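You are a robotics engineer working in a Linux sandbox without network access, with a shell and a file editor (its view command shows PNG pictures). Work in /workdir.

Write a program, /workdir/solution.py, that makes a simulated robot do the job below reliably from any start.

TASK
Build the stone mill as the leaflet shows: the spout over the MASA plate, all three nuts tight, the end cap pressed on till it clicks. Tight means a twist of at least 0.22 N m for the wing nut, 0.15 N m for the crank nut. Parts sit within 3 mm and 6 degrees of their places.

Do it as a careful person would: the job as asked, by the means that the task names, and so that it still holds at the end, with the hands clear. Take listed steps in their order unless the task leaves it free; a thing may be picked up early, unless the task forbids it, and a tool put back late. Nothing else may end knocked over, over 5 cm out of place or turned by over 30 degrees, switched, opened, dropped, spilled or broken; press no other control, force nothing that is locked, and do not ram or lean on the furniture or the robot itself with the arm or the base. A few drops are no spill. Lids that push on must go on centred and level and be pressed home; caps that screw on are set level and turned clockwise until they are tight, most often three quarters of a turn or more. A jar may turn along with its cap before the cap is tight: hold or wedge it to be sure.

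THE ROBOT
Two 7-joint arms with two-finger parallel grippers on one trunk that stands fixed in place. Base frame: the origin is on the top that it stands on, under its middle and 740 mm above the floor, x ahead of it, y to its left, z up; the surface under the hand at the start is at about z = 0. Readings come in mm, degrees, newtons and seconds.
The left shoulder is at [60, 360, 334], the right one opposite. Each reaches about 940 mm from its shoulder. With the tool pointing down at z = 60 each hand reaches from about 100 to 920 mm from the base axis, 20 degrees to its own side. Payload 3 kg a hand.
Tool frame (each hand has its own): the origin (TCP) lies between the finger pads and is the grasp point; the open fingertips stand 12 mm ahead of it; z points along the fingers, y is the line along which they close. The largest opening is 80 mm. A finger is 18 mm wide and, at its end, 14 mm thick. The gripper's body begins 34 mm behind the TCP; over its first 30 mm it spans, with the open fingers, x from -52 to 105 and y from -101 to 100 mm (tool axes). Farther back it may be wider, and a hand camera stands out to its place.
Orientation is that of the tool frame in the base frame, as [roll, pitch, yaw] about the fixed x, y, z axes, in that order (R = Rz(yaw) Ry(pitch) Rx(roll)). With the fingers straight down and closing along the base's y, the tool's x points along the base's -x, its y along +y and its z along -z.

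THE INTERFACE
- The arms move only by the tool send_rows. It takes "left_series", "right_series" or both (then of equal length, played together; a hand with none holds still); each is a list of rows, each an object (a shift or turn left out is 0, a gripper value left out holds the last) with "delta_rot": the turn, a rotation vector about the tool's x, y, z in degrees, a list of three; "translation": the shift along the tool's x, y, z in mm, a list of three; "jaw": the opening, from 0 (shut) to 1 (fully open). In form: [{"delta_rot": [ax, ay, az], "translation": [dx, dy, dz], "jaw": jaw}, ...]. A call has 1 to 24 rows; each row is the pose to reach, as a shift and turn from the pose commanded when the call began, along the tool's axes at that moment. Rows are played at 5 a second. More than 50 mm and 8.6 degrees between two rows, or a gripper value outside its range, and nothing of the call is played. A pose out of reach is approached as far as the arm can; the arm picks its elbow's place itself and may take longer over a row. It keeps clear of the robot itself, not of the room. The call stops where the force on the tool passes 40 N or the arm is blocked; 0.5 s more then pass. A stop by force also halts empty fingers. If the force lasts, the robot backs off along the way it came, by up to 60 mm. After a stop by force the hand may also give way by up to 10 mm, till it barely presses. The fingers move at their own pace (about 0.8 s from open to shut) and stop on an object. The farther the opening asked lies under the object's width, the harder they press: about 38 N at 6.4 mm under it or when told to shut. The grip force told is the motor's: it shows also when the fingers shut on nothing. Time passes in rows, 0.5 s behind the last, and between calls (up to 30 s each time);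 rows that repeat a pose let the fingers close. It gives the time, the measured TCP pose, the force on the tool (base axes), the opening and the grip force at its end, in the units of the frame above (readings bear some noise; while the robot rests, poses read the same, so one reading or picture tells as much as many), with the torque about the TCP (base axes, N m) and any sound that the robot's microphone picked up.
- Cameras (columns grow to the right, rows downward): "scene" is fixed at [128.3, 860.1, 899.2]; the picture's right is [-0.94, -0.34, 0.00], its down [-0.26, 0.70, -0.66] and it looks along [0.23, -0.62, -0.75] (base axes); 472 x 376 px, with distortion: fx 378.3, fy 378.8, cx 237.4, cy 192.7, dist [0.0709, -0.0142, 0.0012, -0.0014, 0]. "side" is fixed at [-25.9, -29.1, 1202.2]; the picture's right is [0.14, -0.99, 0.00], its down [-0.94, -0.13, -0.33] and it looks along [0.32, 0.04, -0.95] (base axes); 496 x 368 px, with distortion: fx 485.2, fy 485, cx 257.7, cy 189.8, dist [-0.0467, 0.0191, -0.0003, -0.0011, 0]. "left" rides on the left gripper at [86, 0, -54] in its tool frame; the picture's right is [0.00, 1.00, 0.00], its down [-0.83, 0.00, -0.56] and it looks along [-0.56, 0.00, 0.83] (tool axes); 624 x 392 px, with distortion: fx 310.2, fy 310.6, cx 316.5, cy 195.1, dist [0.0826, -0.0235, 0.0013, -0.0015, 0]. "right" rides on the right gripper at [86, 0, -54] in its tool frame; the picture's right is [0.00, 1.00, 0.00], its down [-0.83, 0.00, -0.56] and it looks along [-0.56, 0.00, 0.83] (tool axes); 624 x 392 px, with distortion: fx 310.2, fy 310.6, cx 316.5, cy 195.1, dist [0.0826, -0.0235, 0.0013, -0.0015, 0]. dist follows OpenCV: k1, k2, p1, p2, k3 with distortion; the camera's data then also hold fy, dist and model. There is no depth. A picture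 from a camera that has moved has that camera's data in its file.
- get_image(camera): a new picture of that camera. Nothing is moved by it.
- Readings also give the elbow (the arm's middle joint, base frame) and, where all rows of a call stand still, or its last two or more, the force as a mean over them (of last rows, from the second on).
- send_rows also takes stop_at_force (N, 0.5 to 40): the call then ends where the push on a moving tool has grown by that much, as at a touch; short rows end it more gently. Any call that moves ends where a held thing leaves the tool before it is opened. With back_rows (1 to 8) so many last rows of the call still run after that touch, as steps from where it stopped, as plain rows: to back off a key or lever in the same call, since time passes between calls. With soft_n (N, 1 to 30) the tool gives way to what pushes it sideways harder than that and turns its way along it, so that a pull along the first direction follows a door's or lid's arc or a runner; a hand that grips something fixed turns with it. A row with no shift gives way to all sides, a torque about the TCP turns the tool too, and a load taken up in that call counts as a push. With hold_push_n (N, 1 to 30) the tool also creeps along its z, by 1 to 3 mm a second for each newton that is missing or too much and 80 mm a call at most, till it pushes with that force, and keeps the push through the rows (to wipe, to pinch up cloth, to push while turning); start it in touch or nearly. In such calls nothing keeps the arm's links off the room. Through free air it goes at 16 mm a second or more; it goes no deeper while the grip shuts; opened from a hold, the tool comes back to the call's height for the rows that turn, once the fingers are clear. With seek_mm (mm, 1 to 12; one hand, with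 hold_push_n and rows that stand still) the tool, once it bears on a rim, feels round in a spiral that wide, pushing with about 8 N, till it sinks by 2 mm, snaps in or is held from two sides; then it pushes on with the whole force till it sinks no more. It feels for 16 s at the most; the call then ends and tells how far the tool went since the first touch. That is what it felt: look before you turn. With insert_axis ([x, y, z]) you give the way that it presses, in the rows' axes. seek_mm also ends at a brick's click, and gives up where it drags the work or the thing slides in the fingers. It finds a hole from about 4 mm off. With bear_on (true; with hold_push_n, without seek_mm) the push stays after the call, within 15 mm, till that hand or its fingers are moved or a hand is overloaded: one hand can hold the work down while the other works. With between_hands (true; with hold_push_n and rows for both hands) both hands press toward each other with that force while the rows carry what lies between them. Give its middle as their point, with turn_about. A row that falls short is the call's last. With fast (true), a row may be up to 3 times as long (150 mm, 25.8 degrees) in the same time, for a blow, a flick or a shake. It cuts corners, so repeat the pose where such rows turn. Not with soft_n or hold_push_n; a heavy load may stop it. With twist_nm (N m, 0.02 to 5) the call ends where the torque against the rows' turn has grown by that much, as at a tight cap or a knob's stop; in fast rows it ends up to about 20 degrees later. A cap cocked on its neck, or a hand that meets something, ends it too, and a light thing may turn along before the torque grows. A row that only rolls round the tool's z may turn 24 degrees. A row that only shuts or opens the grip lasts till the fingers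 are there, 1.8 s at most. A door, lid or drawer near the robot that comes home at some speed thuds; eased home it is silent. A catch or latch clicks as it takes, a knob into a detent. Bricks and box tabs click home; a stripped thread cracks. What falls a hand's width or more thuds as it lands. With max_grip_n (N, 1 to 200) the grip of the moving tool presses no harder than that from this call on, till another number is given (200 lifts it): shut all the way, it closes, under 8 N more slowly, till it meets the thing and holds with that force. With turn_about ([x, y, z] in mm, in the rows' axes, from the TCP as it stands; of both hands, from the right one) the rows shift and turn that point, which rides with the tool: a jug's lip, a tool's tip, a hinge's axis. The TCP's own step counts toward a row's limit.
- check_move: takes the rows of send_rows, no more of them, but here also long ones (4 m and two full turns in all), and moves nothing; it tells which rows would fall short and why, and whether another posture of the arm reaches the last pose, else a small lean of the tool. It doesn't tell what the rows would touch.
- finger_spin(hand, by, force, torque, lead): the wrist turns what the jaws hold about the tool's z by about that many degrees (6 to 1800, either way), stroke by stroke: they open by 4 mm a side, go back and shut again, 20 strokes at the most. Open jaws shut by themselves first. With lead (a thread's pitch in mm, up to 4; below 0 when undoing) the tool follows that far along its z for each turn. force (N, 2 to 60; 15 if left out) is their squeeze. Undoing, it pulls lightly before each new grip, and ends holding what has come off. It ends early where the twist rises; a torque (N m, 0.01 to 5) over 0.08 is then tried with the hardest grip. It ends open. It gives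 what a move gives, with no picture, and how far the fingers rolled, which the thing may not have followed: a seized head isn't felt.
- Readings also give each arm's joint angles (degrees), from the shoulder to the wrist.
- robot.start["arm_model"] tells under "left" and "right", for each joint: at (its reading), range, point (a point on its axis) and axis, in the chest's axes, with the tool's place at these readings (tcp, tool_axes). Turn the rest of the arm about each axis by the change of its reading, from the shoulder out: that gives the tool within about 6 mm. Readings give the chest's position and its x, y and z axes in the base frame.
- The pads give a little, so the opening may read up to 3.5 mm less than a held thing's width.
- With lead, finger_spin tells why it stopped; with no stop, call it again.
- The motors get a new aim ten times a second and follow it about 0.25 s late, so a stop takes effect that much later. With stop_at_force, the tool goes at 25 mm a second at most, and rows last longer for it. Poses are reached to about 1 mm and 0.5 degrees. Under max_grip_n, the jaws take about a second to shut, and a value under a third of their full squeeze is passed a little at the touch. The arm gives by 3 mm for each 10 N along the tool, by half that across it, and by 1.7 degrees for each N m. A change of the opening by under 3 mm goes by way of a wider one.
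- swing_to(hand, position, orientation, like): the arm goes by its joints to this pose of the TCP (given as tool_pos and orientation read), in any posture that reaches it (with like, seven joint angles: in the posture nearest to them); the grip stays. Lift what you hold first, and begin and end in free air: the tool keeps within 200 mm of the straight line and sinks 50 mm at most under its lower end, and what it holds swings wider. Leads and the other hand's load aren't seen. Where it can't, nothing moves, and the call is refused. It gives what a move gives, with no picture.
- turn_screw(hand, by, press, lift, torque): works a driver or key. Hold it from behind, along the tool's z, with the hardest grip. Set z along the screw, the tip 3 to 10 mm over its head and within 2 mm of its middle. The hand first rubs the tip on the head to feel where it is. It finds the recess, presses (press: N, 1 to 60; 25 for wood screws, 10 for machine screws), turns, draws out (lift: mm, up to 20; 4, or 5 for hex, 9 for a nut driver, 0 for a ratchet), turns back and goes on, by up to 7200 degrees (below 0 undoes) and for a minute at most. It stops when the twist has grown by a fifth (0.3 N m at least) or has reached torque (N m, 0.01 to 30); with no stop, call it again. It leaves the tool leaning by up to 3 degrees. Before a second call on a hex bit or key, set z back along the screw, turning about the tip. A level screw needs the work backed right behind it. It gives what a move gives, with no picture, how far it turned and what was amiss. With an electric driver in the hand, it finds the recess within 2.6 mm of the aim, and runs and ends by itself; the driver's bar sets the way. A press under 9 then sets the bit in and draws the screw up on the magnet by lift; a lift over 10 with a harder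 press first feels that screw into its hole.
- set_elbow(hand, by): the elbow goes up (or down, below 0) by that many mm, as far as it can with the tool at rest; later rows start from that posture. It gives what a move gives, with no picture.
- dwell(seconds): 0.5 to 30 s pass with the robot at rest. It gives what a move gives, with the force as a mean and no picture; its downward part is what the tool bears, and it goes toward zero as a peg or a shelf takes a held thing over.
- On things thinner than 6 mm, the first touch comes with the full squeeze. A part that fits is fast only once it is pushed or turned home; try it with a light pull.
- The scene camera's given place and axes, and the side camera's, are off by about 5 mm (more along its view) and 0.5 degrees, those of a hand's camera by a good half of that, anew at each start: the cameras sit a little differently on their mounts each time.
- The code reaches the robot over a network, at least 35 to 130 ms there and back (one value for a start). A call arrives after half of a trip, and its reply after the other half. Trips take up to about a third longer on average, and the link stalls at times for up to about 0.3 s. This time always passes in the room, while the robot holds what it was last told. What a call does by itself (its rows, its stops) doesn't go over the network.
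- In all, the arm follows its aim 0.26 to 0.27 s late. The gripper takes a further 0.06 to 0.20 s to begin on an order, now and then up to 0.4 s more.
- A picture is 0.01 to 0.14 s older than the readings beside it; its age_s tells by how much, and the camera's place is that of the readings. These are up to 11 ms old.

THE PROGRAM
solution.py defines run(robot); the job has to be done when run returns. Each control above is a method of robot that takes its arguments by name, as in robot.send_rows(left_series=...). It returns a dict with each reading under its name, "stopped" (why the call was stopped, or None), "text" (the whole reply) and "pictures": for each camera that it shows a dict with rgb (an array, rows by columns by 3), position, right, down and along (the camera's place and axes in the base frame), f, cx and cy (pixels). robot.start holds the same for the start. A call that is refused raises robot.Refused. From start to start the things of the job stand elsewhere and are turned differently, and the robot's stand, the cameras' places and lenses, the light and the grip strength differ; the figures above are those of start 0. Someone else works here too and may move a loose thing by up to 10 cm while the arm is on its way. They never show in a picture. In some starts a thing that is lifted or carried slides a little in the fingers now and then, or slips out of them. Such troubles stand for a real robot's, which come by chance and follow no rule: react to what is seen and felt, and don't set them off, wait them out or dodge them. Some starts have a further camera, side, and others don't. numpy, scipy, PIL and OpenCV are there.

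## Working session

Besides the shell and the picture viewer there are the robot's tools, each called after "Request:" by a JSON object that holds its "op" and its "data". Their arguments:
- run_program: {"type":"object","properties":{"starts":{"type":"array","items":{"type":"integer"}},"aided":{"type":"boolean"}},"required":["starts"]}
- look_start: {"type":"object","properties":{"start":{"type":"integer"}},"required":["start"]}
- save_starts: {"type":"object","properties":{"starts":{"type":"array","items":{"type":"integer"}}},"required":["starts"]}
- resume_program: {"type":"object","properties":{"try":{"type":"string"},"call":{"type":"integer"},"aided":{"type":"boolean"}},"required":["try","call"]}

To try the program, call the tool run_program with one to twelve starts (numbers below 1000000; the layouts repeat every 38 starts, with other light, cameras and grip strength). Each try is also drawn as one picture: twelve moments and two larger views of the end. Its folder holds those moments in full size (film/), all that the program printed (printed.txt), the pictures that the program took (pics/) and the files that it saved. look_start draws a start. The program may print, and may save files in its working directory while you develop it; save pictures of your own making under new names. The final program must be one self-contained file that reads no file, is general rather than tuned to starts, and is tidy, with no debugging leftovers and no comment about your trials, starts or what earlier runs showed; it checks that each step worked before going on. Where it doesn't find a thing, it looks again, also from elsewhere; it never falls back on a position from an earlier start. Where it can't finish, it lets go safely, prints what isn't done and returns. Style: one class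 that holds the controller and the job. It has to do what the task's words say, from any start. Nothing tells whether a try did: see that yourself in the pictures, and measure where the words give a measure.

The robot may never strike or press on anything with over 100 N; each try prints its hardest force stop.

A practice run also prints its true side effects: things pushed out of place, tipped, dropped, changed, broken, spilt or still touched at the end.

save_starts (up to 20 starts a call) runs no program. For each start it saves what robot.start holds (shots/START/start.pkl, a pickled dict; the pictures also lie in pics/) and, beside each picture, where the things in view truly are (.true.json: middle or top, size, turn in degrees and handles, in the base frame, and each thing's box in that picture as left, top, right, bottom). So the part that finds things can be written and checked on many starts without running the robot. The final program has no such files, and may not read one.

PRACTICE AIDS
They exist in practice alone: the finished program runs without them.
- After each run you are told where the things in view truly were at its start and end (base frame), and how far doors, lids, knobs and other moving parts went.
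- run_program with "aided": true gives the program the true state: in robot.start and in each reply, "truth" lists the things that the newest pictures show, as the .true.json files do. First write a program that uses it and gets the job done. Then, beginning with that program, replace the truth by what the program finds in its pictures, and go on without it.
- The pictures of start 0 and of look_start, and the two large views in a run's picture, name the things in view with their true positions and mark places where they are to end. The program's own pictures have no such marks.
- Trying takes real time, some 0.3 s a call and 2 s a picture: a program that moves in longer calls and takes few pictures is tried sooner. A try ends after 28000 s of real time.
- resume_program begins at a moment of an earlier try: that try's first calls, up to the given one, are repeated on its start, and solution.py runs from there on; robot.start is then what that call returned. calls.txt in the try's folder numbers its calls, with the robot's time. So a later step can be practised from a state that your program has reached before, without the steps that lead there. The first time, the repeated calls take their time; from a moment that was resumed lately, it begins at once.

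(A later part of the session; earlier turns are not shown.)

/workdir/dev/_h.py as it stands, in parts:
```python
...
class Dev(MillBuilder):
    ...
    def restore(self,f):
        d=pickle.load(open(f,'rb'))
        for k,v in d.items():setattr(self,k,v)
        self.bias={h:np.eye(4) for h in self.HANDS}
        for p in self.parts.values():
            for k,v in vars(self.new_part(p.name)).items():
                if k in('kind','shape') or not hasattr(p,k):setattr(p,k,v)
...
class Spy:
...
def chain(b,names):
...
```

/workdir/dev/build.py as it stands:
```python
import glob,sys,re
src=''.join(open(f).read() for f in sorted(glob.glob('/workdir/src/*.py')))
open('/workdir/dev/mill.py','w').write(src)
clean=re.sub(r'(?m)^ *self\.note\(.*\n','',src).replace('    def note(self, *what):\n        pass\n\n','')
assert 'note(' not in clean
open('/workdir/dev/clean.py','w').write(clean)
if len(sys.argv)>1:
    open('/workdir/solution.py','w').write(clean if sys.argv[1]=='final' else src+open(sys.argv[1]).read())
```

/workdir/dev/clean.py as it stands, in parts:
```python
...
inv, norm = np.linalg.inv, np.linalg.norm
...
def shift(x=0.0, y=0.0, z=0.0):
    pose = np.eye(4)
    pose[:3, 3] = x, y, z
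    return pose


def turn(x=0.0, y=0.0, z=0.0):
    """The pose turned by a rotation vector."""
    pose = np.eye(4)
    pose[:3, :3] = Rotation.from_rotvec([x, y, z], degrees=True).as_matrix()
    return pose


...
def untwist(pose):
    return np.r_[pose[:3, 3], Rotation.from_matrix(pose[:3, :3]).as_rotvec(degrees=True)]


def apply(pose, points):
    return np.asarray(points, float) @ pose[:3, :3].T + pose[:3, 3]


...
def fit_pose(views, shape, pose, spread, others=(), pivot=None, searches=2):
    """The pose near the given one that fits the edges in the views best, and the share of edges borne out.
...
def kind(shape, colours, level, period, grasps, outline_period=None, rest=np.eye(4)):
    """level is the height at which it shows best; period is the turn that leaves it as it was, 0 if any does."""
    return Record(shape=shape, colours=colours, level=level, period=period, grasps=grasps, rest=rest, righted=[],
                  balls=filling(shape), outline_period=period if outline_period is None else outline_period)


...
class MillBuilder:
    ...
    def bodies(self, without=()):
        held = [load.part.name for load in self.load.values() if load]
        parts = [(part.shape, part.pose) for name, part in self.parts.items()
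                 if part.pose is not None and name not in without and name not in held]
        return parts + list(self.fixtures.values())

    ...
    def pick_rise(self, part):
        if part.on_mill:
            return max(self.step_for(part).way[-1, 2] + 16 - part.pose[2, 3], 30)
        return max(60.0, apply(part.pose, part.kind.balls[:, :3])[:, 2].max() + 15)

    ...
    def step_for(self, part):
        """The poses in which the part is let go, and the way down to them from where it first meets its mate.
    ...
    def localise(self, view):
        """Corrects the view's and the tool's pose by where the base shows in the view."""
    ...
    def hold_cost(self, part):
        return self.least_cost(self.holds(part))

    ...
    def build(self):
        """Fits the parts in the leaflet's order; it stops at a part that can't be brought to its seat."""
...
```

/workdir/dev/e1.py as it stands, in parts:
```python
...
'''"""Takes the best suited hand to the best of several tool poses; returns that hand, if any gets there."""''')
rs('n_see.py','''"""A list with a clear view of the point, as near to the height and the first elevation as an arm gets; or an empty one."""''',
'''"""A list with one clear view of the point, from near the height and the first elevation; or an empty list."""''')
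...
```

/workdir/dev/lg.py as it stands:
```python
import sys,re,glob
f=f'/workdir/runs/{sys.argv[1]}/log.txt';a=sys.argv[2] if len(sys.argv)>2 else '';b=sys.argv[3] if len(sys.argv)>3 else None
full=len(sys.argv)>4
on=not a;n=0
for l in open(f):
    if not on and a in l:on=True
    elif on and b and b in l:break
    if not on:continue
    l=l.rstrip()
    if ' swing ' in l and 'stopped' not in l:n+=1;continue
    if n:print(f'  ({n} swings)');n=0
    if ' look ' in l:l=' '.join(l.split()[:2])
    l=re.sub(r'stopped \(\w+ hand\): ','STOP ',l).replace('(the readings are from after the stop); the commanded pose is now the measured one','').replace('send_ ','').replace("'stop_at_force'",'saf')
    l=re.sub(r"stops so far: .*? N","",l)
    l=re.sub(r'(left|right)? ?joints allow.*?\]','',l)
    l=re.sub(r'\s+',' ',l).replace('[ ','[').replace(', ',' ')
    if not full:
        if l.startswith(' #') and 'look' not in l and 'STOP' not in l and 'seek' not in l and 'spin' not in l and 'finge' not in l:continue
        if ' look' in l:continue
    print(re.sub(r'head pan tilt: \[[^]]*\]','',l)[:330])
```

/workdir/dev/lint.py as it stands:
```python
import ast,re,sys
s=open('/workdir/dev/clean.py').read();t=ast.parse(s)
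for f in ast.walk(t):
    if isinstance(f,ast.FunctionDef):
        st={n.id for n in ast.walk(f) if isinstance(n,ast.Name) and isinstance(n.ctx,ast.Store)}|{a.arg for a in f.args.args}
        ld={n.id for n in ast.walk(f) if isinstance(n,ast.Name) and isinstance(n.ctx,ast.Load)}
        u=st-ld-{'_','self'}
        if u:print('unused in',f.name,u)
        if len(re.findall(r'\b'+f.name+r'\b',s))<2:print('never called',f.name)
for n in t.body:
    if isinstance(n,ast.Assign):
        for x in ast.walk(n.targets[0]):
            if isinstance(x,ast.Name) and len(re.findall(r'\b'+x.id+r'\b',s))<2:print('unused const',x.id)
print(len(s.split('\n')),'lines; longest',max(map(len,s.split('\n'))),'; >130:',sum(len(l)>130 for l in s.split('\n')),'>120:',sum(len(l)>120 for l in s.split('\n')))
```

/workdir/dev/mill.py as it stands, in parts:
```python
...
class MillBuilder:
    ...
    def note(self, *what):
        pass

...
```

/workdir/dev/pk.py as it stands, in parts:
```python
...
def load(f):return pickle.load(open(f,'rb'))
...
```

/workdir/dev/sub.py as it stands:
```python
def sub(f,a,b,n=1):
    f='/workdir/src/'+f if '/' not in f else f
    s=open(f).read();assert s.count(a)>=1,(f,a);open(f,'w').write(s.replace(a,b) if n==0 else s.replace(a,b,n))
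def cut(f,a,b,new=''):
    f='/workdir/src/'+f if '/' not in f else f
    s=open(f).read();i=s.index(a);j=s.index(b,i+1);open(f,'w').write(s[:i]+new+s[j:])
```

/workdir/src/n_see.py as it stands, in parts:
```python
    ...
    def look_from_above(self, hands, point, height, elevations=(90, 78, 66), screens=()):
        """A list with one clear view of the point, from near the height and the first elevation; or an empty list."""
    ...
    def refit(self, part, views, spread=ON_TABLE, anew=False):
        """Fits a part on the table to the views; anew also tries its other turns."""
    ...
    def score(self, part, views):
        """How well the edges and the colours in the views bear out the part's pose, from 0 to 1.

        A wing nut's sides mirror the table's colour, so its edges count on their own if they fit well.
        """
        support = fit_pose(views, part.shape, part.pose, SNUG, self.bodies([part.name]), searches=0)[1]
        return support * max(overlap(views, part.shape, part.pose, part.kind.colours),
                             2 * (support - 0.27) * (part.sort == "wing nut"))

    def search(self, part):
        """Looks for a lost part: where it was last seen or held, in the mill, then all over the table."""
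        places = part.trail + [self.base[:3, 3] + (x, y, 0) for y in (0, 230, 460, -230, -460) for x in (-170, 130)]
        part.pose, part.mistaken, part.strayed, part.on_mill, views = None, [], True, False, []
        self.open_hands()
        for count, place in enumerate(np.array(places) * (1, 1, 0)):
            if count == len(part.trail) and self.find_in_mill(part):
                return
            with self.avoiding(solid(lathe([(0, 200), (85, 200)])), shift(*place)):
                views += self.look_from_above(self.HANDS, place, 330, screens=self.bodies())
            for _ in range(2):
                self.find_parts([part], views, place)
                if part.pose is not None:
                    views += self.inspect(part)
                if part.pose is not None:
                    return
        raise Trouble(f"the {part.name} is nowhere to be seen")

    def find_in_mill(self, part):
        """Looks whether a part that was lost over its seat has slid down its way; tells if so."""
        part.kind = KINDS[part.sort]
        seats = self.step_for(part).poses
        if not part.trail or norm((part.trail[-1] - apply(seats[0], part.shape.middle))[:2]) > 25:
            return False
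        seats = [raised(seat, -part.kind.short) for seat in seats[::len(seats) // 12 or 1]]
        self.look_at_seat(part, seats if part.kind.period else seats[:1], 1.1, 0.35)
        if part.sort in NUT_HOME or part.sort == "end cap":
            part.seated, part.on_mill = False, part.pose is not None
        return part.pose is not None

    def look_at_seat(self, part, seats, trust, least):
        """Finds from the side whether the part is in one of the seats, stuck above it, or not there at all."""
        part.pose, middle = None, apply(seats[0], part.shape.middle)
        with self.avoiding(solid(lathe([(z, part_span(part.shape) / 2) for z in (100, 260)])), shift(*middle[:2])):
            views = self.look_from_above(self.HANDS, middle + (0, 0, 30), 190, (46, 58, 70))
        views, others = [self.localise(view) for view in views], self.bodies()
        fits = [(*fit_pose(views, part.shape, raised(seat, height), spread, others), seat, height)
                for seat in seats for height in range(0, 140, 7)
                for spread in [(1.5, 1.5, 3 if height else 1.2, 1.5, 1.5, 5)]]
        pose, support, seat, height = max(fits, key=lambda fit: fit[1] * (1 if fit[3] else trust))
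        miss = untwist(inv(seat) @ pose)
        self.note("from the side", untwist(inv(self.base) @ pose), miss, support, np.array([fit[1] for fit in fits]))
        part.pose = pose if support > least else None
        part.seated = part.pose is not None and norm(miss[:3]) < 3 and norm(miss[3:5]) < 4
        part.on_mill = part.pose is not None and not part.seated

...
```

```bash
cd /workdir; cat > dev/h17.py <<'EOF'
def run(robot):
    s=int(os.getcwd().split('_start')[1].split('/')[0])
    ck,names={117:('trouble1',['bed stone'])}[s]
    b=Dev(Spy(robot));b.restore(f'/workdir/runs/040_start{s}/ck_{ck}.pkl');b.shaken=True
    for h,l in b.load.items():
        if l:l.part=b.parts[l.part.name]
    chain(b,names)
    print('t',b.state['t'])
EOF
cat dev/mk.sh; dev/mk.sh dev/h17.py; python3 dev/lg.py 040_start92 "PART runner" "PART feed" | grep -v "swings" | cut -c1-150 | head -120
```

```text
#!/bin/bash
cd /workdir; cat dev/hook_base.py $1 > dev/_h.py; python3 dev/build.py dev/_h.py; python3 -c "import solution"; date
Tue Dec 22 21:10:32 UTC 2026
PART runner stone
 plan runner stone right True 3.2 [0.0 0.0 43.94 -61.13 5.35 159.25]
 confirm [-0.33 -0.06 0.0 -0.0 0.0 -1.0] 0.6
 confirm [0.02 -0.01 0.04 0.0 0.0 -0.13] 0.52
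 grasp [0.14 -0.04 -0.32 -0.3 0.04 0.58] 0.61 51.7
 slid [0.08 0.01 -0.01 -0.02 0.04 -0.02] 0.57 0.61
 drift [0.46 -0.35 0.01 -0.02 0.02 0.01] 0.68
 mate [-0.01 0.03 4.0 -0.2 -0.09 9.38]
 slid [0.03 0.01 0.0 -0.01 0.01 0.01] 0.57 0.61
 drift [0.41 -0.56 0.14 -0.03 0.02 -0.01] 0.69
 mate [-0.01 0.02 4.0 -0.2 -0.1 8.87]
 felt 0 111.73 [0.0 0.0 0.0] [-0.2 -0.9 0.1]
 felt 0 100.93 [0.0 0.0 0.0] [0.0 -0.4 2.7]
 felt 1 101.13 [-0.22 -0.68 0.0] [-0.1 -0.3 3.1]
 felt 2 101.23 [-0.23 0.51 0.0] [-0.1 -0.1 5.3]
 drift [0.46 -0.57 0.0 -0.04 0.03 0.02] 0.66
 slid [0.01 0.0 -0.04 -0.01 0.03 -0.09] 0.59 0.61
 felt 3 100.82 [0.0 0.0 0.0] [-0.6 0.1 5.4]
 felt 4 100.72 [0.97 -0.86 0.0] [0.6 -0.6 2.8]
 felt 5 100.82 [-0.49 0.43 0.0] [-0.9 -0.6 2.8]
 drift [0.54 -0.77 -0.1 -0.04 0.03 0.0] 0.66
 slid [0.01 -0.0 -0.01 -0.01 0.02 -0.05] 0.59 0.61
 felt 6 100.93 [0.0 0.0 0.0] [0.0 -0.1 5.7]
 felt 7 101.03 [-1.6 -0.14 0.0] [0.6 0.0 5.4]
 felt 8 101.03 [-1.43 -2.72 0.0] [-1.0 1.0 3.9]
 drift [0.44 -0.53 -0.02 -0.04 0.02 0.02] 0.66
 slid [0.01 -0.0 0.0 -0.02 -0.04 -0.01] 0.56 0.61
 felt 9 101.17 [0.0 0.0 0.0] [0.4 -0.1 3.0]
 felt 10 101.07 [-2.13 -0.58 0.0] [0.3 0.6 2.4]
 felt 11 101.38 [-1.77 -2.99 0.0] [-0.7 1.0 3.2]
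 drift [0.61 -0.5 0.17 -0.03 0.03 0.01] 0.69
 slid [0.03 -0.0 -0.02 -0.01 -0.03 -0.03] 0.56 0.61
 felt 12 100.83 [0.0 0.0 0.0] [0.3 -0.3 5.7]
 felt 13 101.13 [-3.73 -1.19 0.0] [-0.5 -0.2 2.3]
 felt 14 100.93 [0.97 -0.85 0.0] [-0.2 0.0 3.5]
 drift [0.63 -0.37 0.11 -0.03 0.02 0.01] 0.67
 slid [-0.04 -0.02 0.0 0.03 -0.04 0.03] 0.56 0.61
CHECKPOINT trouble1 230
 TROUBLE the runner stone would not go down
 slid [-0.03 -0.01 0.03 0.05 -0.27 0.02] 0.61 0.61
 confirm [0.62 0.06 0.0 0.0 0.0 0.23] 0.57
 plan runner stone right True 3.22 [0.0 0.0 43.94 36.46 30.6 -94.99]
 confirm [-0.12 -0.13 0.0 -0.0 0.0 0.57] 0.59
 confirm [0.01 -0.09 0.03 -0.0 0.0 0.31] 0.54
 grasp [-0.12 -0.04 0.1 0.63 -0.01 -0.82] 0.62 51.8
 slid [0.06 -0.01 -0.03 0.03 -0.08 0.08] 0.63 0.62
 drift [0.83 -0.42 -0.03 -0.01 -0.02 0.01] 0.62
 mate [0.01 0.03 4.0 -0.15 -0.02 9.19]
 slid [0.05 0.01 -0.01 -0.02 -0.08 0.04] 0.63 0.62
 drift [0.55 -0.51 -0.03 -0.02 -0.01 0.01] 0.63
 mate [0.02 0.02 4.0 -0.21 0.09 9.33]
 felt 0 106.97 [0.0 0.0 0.0] [-0.3 0.1 1.1]
 felt 0 101.07 [0.0 0.0 0.0] [0.4 -0.4 6.7]
 felt 1 100.97 [0.84 -0.04 0.0] [-0.6 0.1 3.5]
 felt 2 101.17 [-0.84 -0.74 0.0] [-0.5 0.5 3.2]
 drift [0.48 -0.31 -0.15 -0.02 -0.02 0.03] 0.62
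 slid [0.15 0.01 -0.02 -0.01 -0.06 0.1] 0.63 0.62
 felt 3 101.12 [0.0 0.0 0.0] [0.5 0.1 3.3]
 felt 4 101.22 [0.56 -0.11 0.0] [0.6 -0.2 2.9]
 felt 5 101.02 [0.91 0.36 0.0] [0.0 -0.4 4.0]
 drift [0.44 -0.33 -0.33 -0.02 -0.02 0.0] 0.63
 slid [0.07 0.01 -0.01 -0.01 -0.18 0.0] 0.62 0.62
 felt 6 101.48 [0.0 0.0 0.0] [-0.5 0.4 4.4]
 felt 7 101.28 [0.25 -0.78 0.0] [0.1 -0.7 4.3]
 felt 8 101.28 [1.1 -2.02 0.0] [0.0 0.8 3.2]
 drift [0.71 -0.22 -0.1 -0.02 -0.01 0.02] 0.63
 slid [0.04 0.0 -0.01 -0.03 -0.19 0.01] 0.62 0.62
 felt 9 101.35 [0.0 0.0 0.0] [-0.7 -0.1 6.9]
 felt 10 101.55 [-0.46 -2.84 0.0] [-0.6 -0.7 3.3]
 felt 11 101.45 [1.21 -0.32 0.0] [-0.5 -0.1 6.5]
 drift [0.62 -0.5 -0.19 -0.03 -0.01 0.01] 0.63
 slid [0.03 -0.01 0.02 0.01 -0.11 0.03] 0.62 0.62
 felt 12 101.34 [0.0 0.0 0.0] [0.2 0.7 3.8]
 felt 13 94.64 [-1.23 -2.05 0.0] [0.1 -1.0 1.1]
 felt 0 65.84 [-1.23 -2.05 0.0] [-0.5 0.0 0.4]
 felt 0 37.34 [-1.23 -2.05 0.0] [0.1 -0.1 0.7]
 felt 0 8.84 [-1.23 -2.05 0.0] [-0.5 0.1 0.0]
 felt 0 0.54 [-1.23 -2.05 0.0] [0.7 -0.3 0.4]
 seated at [0.23 -0.72 59.04 -0.33 -0.26 -80.88]
 drift [0.88 -0.55 0.03 -0.02 -0.05 0.02] 0.63
 lies at [0.53 -0.63 51.25 -0.13 0.09 -81.05] [0.89 0.31 -0.25 -0.04 0.19 -0.38] 0.6
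CHECKPOINT runner stone 291
```

Request:
{"op": "resume_program", "data": {"try": "040_start117", "call": 137}}

```text
start 117: the program ran to its end; ended at 392 s after 80 calls; force stops 0; side effects: none; picture: runs/041_start117/film.png
truly, at the start (base frame, mm): masa trough middle [187.0, 648.0, 12.0], turned -32.0 degrees; bed stone middle [516.0, 682.0, 15.0], turned 118.0 degrees; mill spindle middle [263.0, 374.0, 6.0], turned 89.0 degrees; runner stone middle [504.0, 96.0, 22.0], turned -81.0 degrees; feed worm middle [209.0, 289.0, 25.0], turned 152.0 degrees; corn hopper middle [152.0, -16.0, 27.0], turned 144.0 degrees; mill bridge middle [505.0, -47.0, 6.0], turned 174.0 degrees; bearing bush middle [350.0, 95.0, 11.0], turned 111.0 degrees; mill crank middle [241.0, 204.0, 37.0], turned 90.0 degrees; crank grip middle [510.0, 841.0, 28.0], turned -151.0 degrees; wing nut middle [415.0, 842.0, 11.0], turned -63.0 degrees; wing nut middle [505.0, 394.0, 11.0], turned -121.0 degrees; crank nut middle [171.0, 215.0, 8.0], turned 69.0 degrees; end cap middle [632.0, 661.0, 8.0], turned -40.0 degrees; stone mill leaflet middle [639.0, 380.0, 133.0], turned -90.0 degrees; narrow divider middle [415.0, -126.0, 48.0], turned 0.0 degrees
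truly, at the end (base frame, mm): masa trough middle [370.0, 380.0, 30.0], turned -91.0 degrees; bed stone middle [364.0, 373.0, 47.0], turned 72.0 degrees; mill spindle middle [385.0, 682.0, 6.0], turned -164.0 degrees; runner stone middle [504.0, 96.0, 22.0], turned -81.0 degrees; feed worm middle [209.0, 289.0, 25.0], turned 152.0 degrees; corn hopper middle [152.0, -16.0, 27.0], turned 144.0 degrees; mill bridge middle [505.0, -47.0, 6.0], turned 174.0 degrees; bearing bush middle [350.0, 95.0, 11.0], turned 111.0 degrees; mill crank middle [241.0, 204.0, 37.0], turned 90.0 degrees; crank grip middle [510.0, 841.0, 28.0], turned -151.0 degrees; wing nut middle [415.0, 842.0, 11.0], turned -63.0 degrees; wing nut middle [505.0, 394.0, 11.0], turned -121.0 degrees; crank nut middle [171.0, 215.0, 8.0], turned 69.0 degrees; end cap middle [632.0, 661.0, 8.0], turned -40.0 degrees; narrow divider middle [415.0, -126.0, 48.0], turned 0.0 degrees; wide divider middle [415.0, -174.0, 48.0], turned 0.0 degrees
truly, parts that move: pink mailer right inner wall turns from 90 (shut) to 0 (open) degrees: -0 at the start, -0 to -0 on the way, -0 at the end
326s the bed stone is nowhere to be seen
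Setback: the bed stone is nowhere to be seen.
392s the bed stone is nowhere to be seen
Setback: the bed stone is nowhere to be seen.
FAILED bed stone the bed stone is nowhere to be seen
t 391.6
```

```bash
cd /workdir/dev; export OMP_NUM_THREADS=1 OPENBLAS_NUM_THREADS=1; grep -v swing ../runs/041_start117/log.txt | cut -c1-200 | head -30; ls ../runs/041_start117 | head -20; python3 ov.py 041_start117 $(ls ../runs/041_start117 | grep '^v' | head -4 | cut -c2-4) full c=2
```

```text
PART bed stone
  #138 262.6 send_ l n1 [0. 0. 0.][0. 0. 0.]  -> [438.4, 377.6, 263.0] [177.3, 11.5, 88.4] F[0.0, -0.6, -0.1] M[-0.01, 0.01, 0.01] o30.0 g0.1  
  #139 263.8 send_ l n1 [0. 0. 0.][0. 0. 0.]  -> [438.4, 377.6, 263.0] [177.3, 11.5, 88.4] F[0.2, 0.4, 0.2] M[0.02, 0.0, -0.01] o80.2 g0.1  
  #142 look left bed stone-look_from_above
  #144 look left bed stone-look_from_above
  #149 look left bed stone-look_from_above
    drift [-0.49, -0.43, 0.42, -0.02, 0.05, 0.01] 0.59
    from the side [0.69, -0.24, 118.52, 0.3, -0.15, 179.6] [-0.69, 0.24, 97.02, -0.1, -0.19, -0.4] 0.21 [0.17, 0.16, 0.18, 0.16, 0.16, 0.16, 0.13, 0.15, 0.15, 0.15, 0.15, 0.08, 0.12, 0.14, 0.2, 0.12, 
  #153 look left bed stone-look_from_above
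  #156 look left bed stone-look_from_above
  #159 look left bed stone-look_from_above
  #161 look left bed stone-look_from_above
  #163 look left bed stone-look_from_above
  #165 look left bed stone-look_from_above
  #170 look left bed stone-look_from_above
  #173 look left bed stone-look_from_above
  #176 look left bed stone-look_from_above
  #178 look left bed stone-look_from_above
CHECKPOINT trouble1 178
    TROUBLE the bed stone is nowhere to be seen
  #181 look left bed stone-look_from_above
  #183 look left bed stone-look_from_above
  #188 look left bed stone-look_from_above
    drift [-0.05, -0.34, 0.51, -0.03, 0.01, 0.0] 0.61
    from the side [0.88, -0.31, 117.96, 0.54, -0.31, 179.63] [-0.88, 0.31, 96.46, -0.2, -0.34, -0.37] 0.21 [0.17, 0.17, 0.18, 0.16, 0.17, 0.16, 0.13, 0.14, 0.16, 0.16, 0.16, 0.09, 0.12, 0.15, 0.2, 0.1
  #192 look left bed stone-look_from_above
  #195 look left bed stone-look_from_above
  #198 look left bed stone-look_from_above
  #200 look left bed stone-look_from_above
  #202 look left bed stone-look_from_above
calls.txt
ck_trouble1.pkl
ck_trouble2.pkl
film
film.png
log.txt
pics
printed.txt
solution.py
v142_bedstone-look_from_above.pkl
v144_bedstone-look_from_above.pkl
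v149_bedstone-look_from_above.pkl
v153_bedstone-look_from_above.pkl
v156_bedstone-look_from_above.pkl
v159_bedstone-look_from_above.pkl
v161_bedstone-look_from_above.pkl
v163_bedstone-look_from_above.pkl
v165_bedstone-look_from_above.pkl
v170_bedstone-look_from_above.pkl
v173_bedstone-look_from_above.pkl
```

View /workdir/v/a.png

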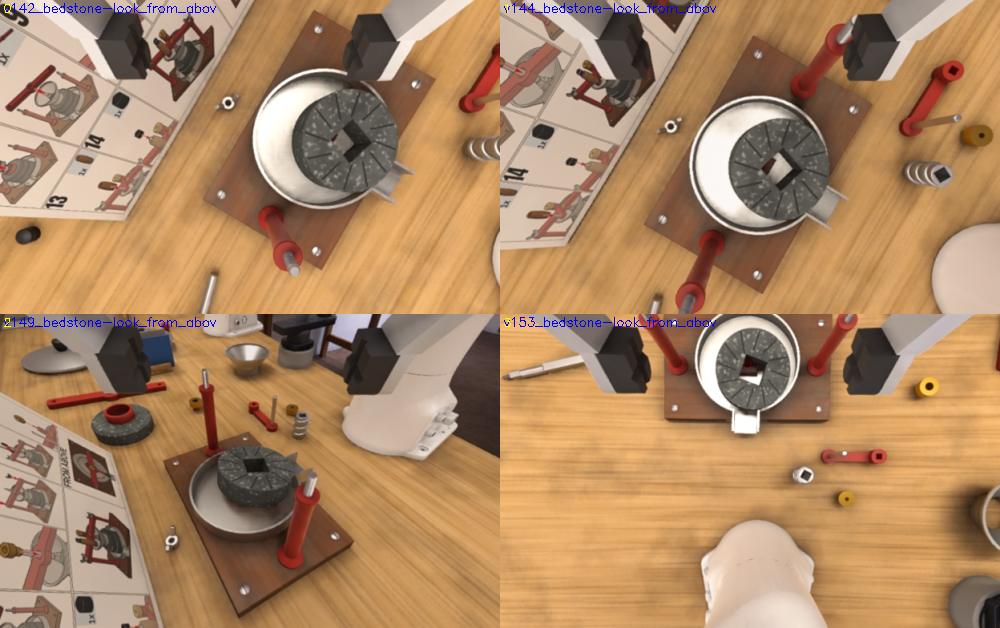

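```bash
cd /workdir; cat > /tmp/e5.py <<'EOF'
import sys;sys.path.insert(0,'/workdir/dev')
from sub import *
sub('n_see.py','''            if count == len(part.trail) and self.find_in_mill(part):''','''            if count == len(part.trail) and (self.find_in_mill(part) or self.find_on_square(part)):''')
sub('n_see.py','''    def look_at_seat(self, part, seats, trust, least):''','''    def find_on_square(self, part):
        """Tells if the trough or the bed stone has fallen onto the base's square and lies there off centre."""
        seat, others = self.step_for(part).poses[0], self.bodies()
        if part.sort not in ("trough", "bed stone") or not part.trail or norm((part.trail[-1] - seat[:3, 3])[:2]) > 200:
            return False
        views = [self.localise(view) for view in self.look_from_above(self.HANDS, seat[:3, 3], 240, (74, 86, 62))]
        seeds = [shift(x, y, 11) @ seat @ turn(z=yaw) for x, y in product(range(-44, 45, 22), repeat=2)
                 for yaw in range(0, part.kind.outline_period or 1, 30)]
        fits = [fit_pose(views, part.shape, seed, (9, 9, 5, 6, 6, 10), others) for seed in seeds]
        part.pose, part.on_mill = max(fits, key=lambda fit: fit[1])[0], True
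        self.refit(part, views, (2, 2, 2, 2, 2, 5), anew=True)
        self.note("on square", untwist(inv(self.base) @ part.pose), self.score(part, views), np.array([fit[1] for fit in fits]))
        if self.score(part, views) < 0.2:
            part.pose, part.on_mill = None, False
        return part.on_mill

    def look_at_seat(self, part, seats, trust, least):''')
sub('n_see.py','''        A wing nut's sides mirror the table's colour, so its edges count on their own if they fit well.
''','''        Colours tell little on the mill or of a wing nut's mirroring sides; there, edges that fit well count alone.
''')
sub('n_see.py','(part.sort == "wing nut"))','(part.sort == "wing nut" or part.on_mill))')
EOF
python3 /tmp/e5.py; python3 dev/build.py; awk 'length>120' dev/clean.py; cd dev; export OMP_NUM_THREADS=1 OPENBLAS_NUM_THREADS=1
cat > t93.py <<'EOF'
from t73 import *
for run,n,name in (('041_start117',142,'bed stone'),('041_start117',144,'bed stone'),('040_start117',141,'bed stone'),('040_start117',147,'bed stone'),('040_start83',123,'trough')):
    b,v=build(run,n);p=b.parts[name];p.pose=None;p.trail=[b.base[:3,3]+(50,0,200)];t=time.time()
    ok=b.find_on_square(p);print(run,n,ok,b.out[-1][:2],np.sort(b.out[-1][2])[::-1][:5].round(2).tolist(),None if p.pose is None else apply(p.pose,p.shape.middle),round(time.time()-t),flush=True)
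    if ok:print('hold',b.hold_cost(p),b.pick_rise(p))
EOF
timeout 100 python3 t93.py
```

```text
041_start117 142 True (array([-18.66,  -7.02,  30.47,   5.79,  -8.52, -18.07]), np.float64(0.8477016456174575)) [0.78, 0.78, 0.54, 0.3, 0.27] [362.72 371.58  45.33] 2
hold 2.8357029794191733 30
041_start117 144 True (array([-18.8 ,  -6.65,  30.13,  -1.89,  -9.7 ,  71.92]), np.float64(0.8356484465046317)) [0.75, 0.75, 0.36, 0.33, 0.29] [362.81 372.07  45.03] 2
hold 3.0299145430765018 30
040_start117 141 False (array([ 5.12,  5.24, 32.22, -1.64,  1.32,  0.13]), np.float64(0.0)) [0.24, 0.19, 0.18, 0.17, 0.15] None 2
040_start117 147 False (array([-0.42,  0.3 , 31.8 ,  3.76, -3.77, 89.98]), np.float64(0.00705685079075207)) [0.27, 0.16, 0.16, 0.15, 0.15] None 2
040_start83 123 False (array([-44.06, -43.94,  29.  ,   0.  ,  -0.  ,   0.  ]), 0.0) [0.0, 0.0, 0.0, 0.0, 0.0] None 0
```

```bash
cd /workdir; cat > /tmp/e6.py <<'EOF'
import sys;sys.path.insert(0,'/workdir/dev')
from sub import *
sub('n_see.py','if count == len(part.trail) and (self.find_in_mill','if 0 < count == len(part.trail) and (self.find_in_mill')
sub('n_see.py','if not part.trail or norm((part.trail[-1] - apply(seats[0]','if norm((part.trail[-1] - apply(seats[0]')
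sub('n_see.py','("trough", "bed stone") or not part.trail or norm','("trough", "bed stone") or norm')
EOF
python3 /tmp/e6.py; python3 dev/build.py final; awk 'length>120' solution.py; python3 dev/lint.py; python3 dev/undef.py; export OMP_NUM_THREADS=1 OPENBLAS_NUM_THREADS=1; python3 -c "import solution"; (cd dev; timeout 60 python3 t93.py | head -1); cp -r src dev/src_bak_042; cp solution.py dev/clean_042.py; cmp solution.py dev/clean.py; grep -c "note" solution.py; diff dev/clean_040.py solution.py
```

```text
never called __init__
2561 lines; longest 120 ; >130: 0 >120: 0
unknown attrs {'shape'}
041_start117 142 True (array([-18.66,  -7.02,  30.47,   5.79,  -8.52, -18.07]), np.float64(0.8477016456174575)) [0.78, 0.78, 0.54, 0.3, 0.27] [362.72 371.58  45.33] 2
0
1019a1020,1023
> def is_large(shape):
>     return norm(shape.high - shape.low) > 100
> 
> 
1454a1459,1464
>     def open_hands(self):
>         """Takes empty fingers out of their camera's view, where there is room for that."""
>         for hand in self.HANDS:
>             if not self.load[hand] and self.opening(hand) < 70 and self.hand_gaps(self.tool(hand)[None], 80)[0] > 3:
>                 self.set_jaws(hand, 80)
> 
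1456a1467
>         self.open_hands()
1466a1478,1479
>         if not part.proven and part.strayed and is_large(part.shape):
>             part.proven = self.find_lean(part, views)
1485a1499,1509
>     def find_lean(self, part, views):
>         """Tells if the part has come to rest askew, with one side up on something, and fits it so."""
>         place, others = shift(*apply(part.pose, part.shape.middle)[:2], 4), self.bodies([part.name])
>         seeds = [place @ resting(part.shape, turn(z=way) @ turn(y=lean) @ turn(z=-way) @ part.pose)
>                  for lean, way in product((12, 28), range(0, 360, 45))]
>         fits = [fit_pose(views, part.shape, seed, (8, 8, 6, 7, 7, 5), others, shift(*apply(seed, part.shape.middle)))
>                 for seed in seeds]
>         part.pose = max(fits, key=lambda fit: fit[1])[0]
>         self.refit(part, views, (2, 2, 2, 2, 2, 5), anew=True)
>         return self.score(part, views) > 0.35
> 
1491,1493c1515,1516
<             middle = shift(*apply(part.pose, part.shape.middle))
<             seeds = [middle @ turn(z=angle) @ inv(middle) @ part.pose @ shift(z=z)
<                      for angle in SIDES for z in (-12, 0, 12)]
---
>             seeds = [part.pose @ shift(*SPINDLE.middle) @ turn(x=angle) @ shift(*-SPINDLE.middle) @ shift(z=z)
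>                      for angle in SIDES for z in (-17, -8, 0, 8, 17)]
1503c1526
<         A wing nut's sides mirror the table's colour, so its edges count on their own if they fit well.
---
>         Colours tell little on the mill or of a wing nut's mirroring sides; there, edges that fit well count alone.
1507c1530
<                              2 * (support - 0.27) * (part.sort == "wing nut"))
---
>                              2 * (support - 0.27) * (part.sort == "wing nut" or part.on_mill))
1512a1536
>         self.open_hands()
1514c1538
<             if count == len(part.trail) and self.find_in_mill(part):
---
>             if 0 < count == len(part.trail) and (self.find_in_mill(part) or self.find_on_square(part)):
1530c1554
<         if not part.trail or norm((part.trail[-1] - apply(seats[0], part.shape.middle))[:2]) > 25:
---
>         if norm((part.trail[-1] - apply(seats[0], part.shape.middle))[:2]) > 25:
1537a1562,1576
>     def find_on_square(self, part):
>         """Tells if the trough or the bed stone has fallen onto the base's square and lies there off centre."""
>         seat, others = self.step_for(part).poses[0], self.bodies()
>         if part.sort not in ("trough", "bed stone") or norm((part.trail[-1] - seat[:3, 3])[:2]) > 200:
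>             return False
>         views = [self.localise(view) for view in self.look_from_above(self.HANDS, seat[:3, 3], 240, (74, 86, 62))]
>         seeds = [shift(x, y, 11) @ seat @ turn(z=yaw) for x, y in product(range(-44, 45, 22), repeat=2)
>                  for yaw in range(0, part.kind.outline_period or 1, 30)]
>         fits = [fit_pose(views, part.shape, seed, (9, 9, 5, 6, 6, 10), others) for seed in seeds]
>         part.pose, part.on_mill = max(fits, key=lambda fit: fit[1])[0], True
>         self.refit(part, views, (2, 2, 2, 2, 2, 5), anew=True)
>         if self.score(part, views) < 0.2:
>             part.pose, part.on_mill = None, False
>         return part.on_mill
> 
1645c1684
<             wanted = [part for part in parts if (norm(part.shape.high - part.shape.low) > 100) == large]
---
>             wanted = [part for part in parts if is_large(part.shape) == large]
2128,2129c2167,2170
<         else:
<             self.confirm(part, [self.look(hand)], ON_TABLE)
---
>             return
>         self.confirm(part, [self.look(hand)], ON_TABLE)
>         if part.strayed and part.sort == "spindle":
>             self.inspect(part)
2227a2269
>         load.part.strayed |= load.part.sort == "spindle"
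2454a2497
>                 print(f"Setback: {error}.")
Traceback (most recent call last):
  File "/workdir/dev/t93.py", line 4, in <module>
    ok=b.find_on_square(p);print(run,n,ok,b.out[-1][:2],np.sort(b.out[-1][2])[::-1][:5].round(2).tolist(),None if p.pose is None else apply(p.pose,p.shape.middle),round(time.time()-t),flush=True)
                           ~~~~~^^^^^^^^^^^^^^^^^^^^^^^^^^^^^^^^^^^^^^^^^^^^^^^^^^^^^^^^^^^^^^^^^^^^^^^^^^^^^^^^^^^^^^^^^^^^^^^^^^^^^^^^^^^^^^^^^^^^^^^^^^^^^^^^^^^^^^^^^^^^^^^^^^^^^^^^^^^^^^^^^^^
BrokenPipeError: [Errno 32] Broken pipe
Exception ignored on flushing sys.stdout:
BrokenPipeError: [Errno 32] Broken pipe
```

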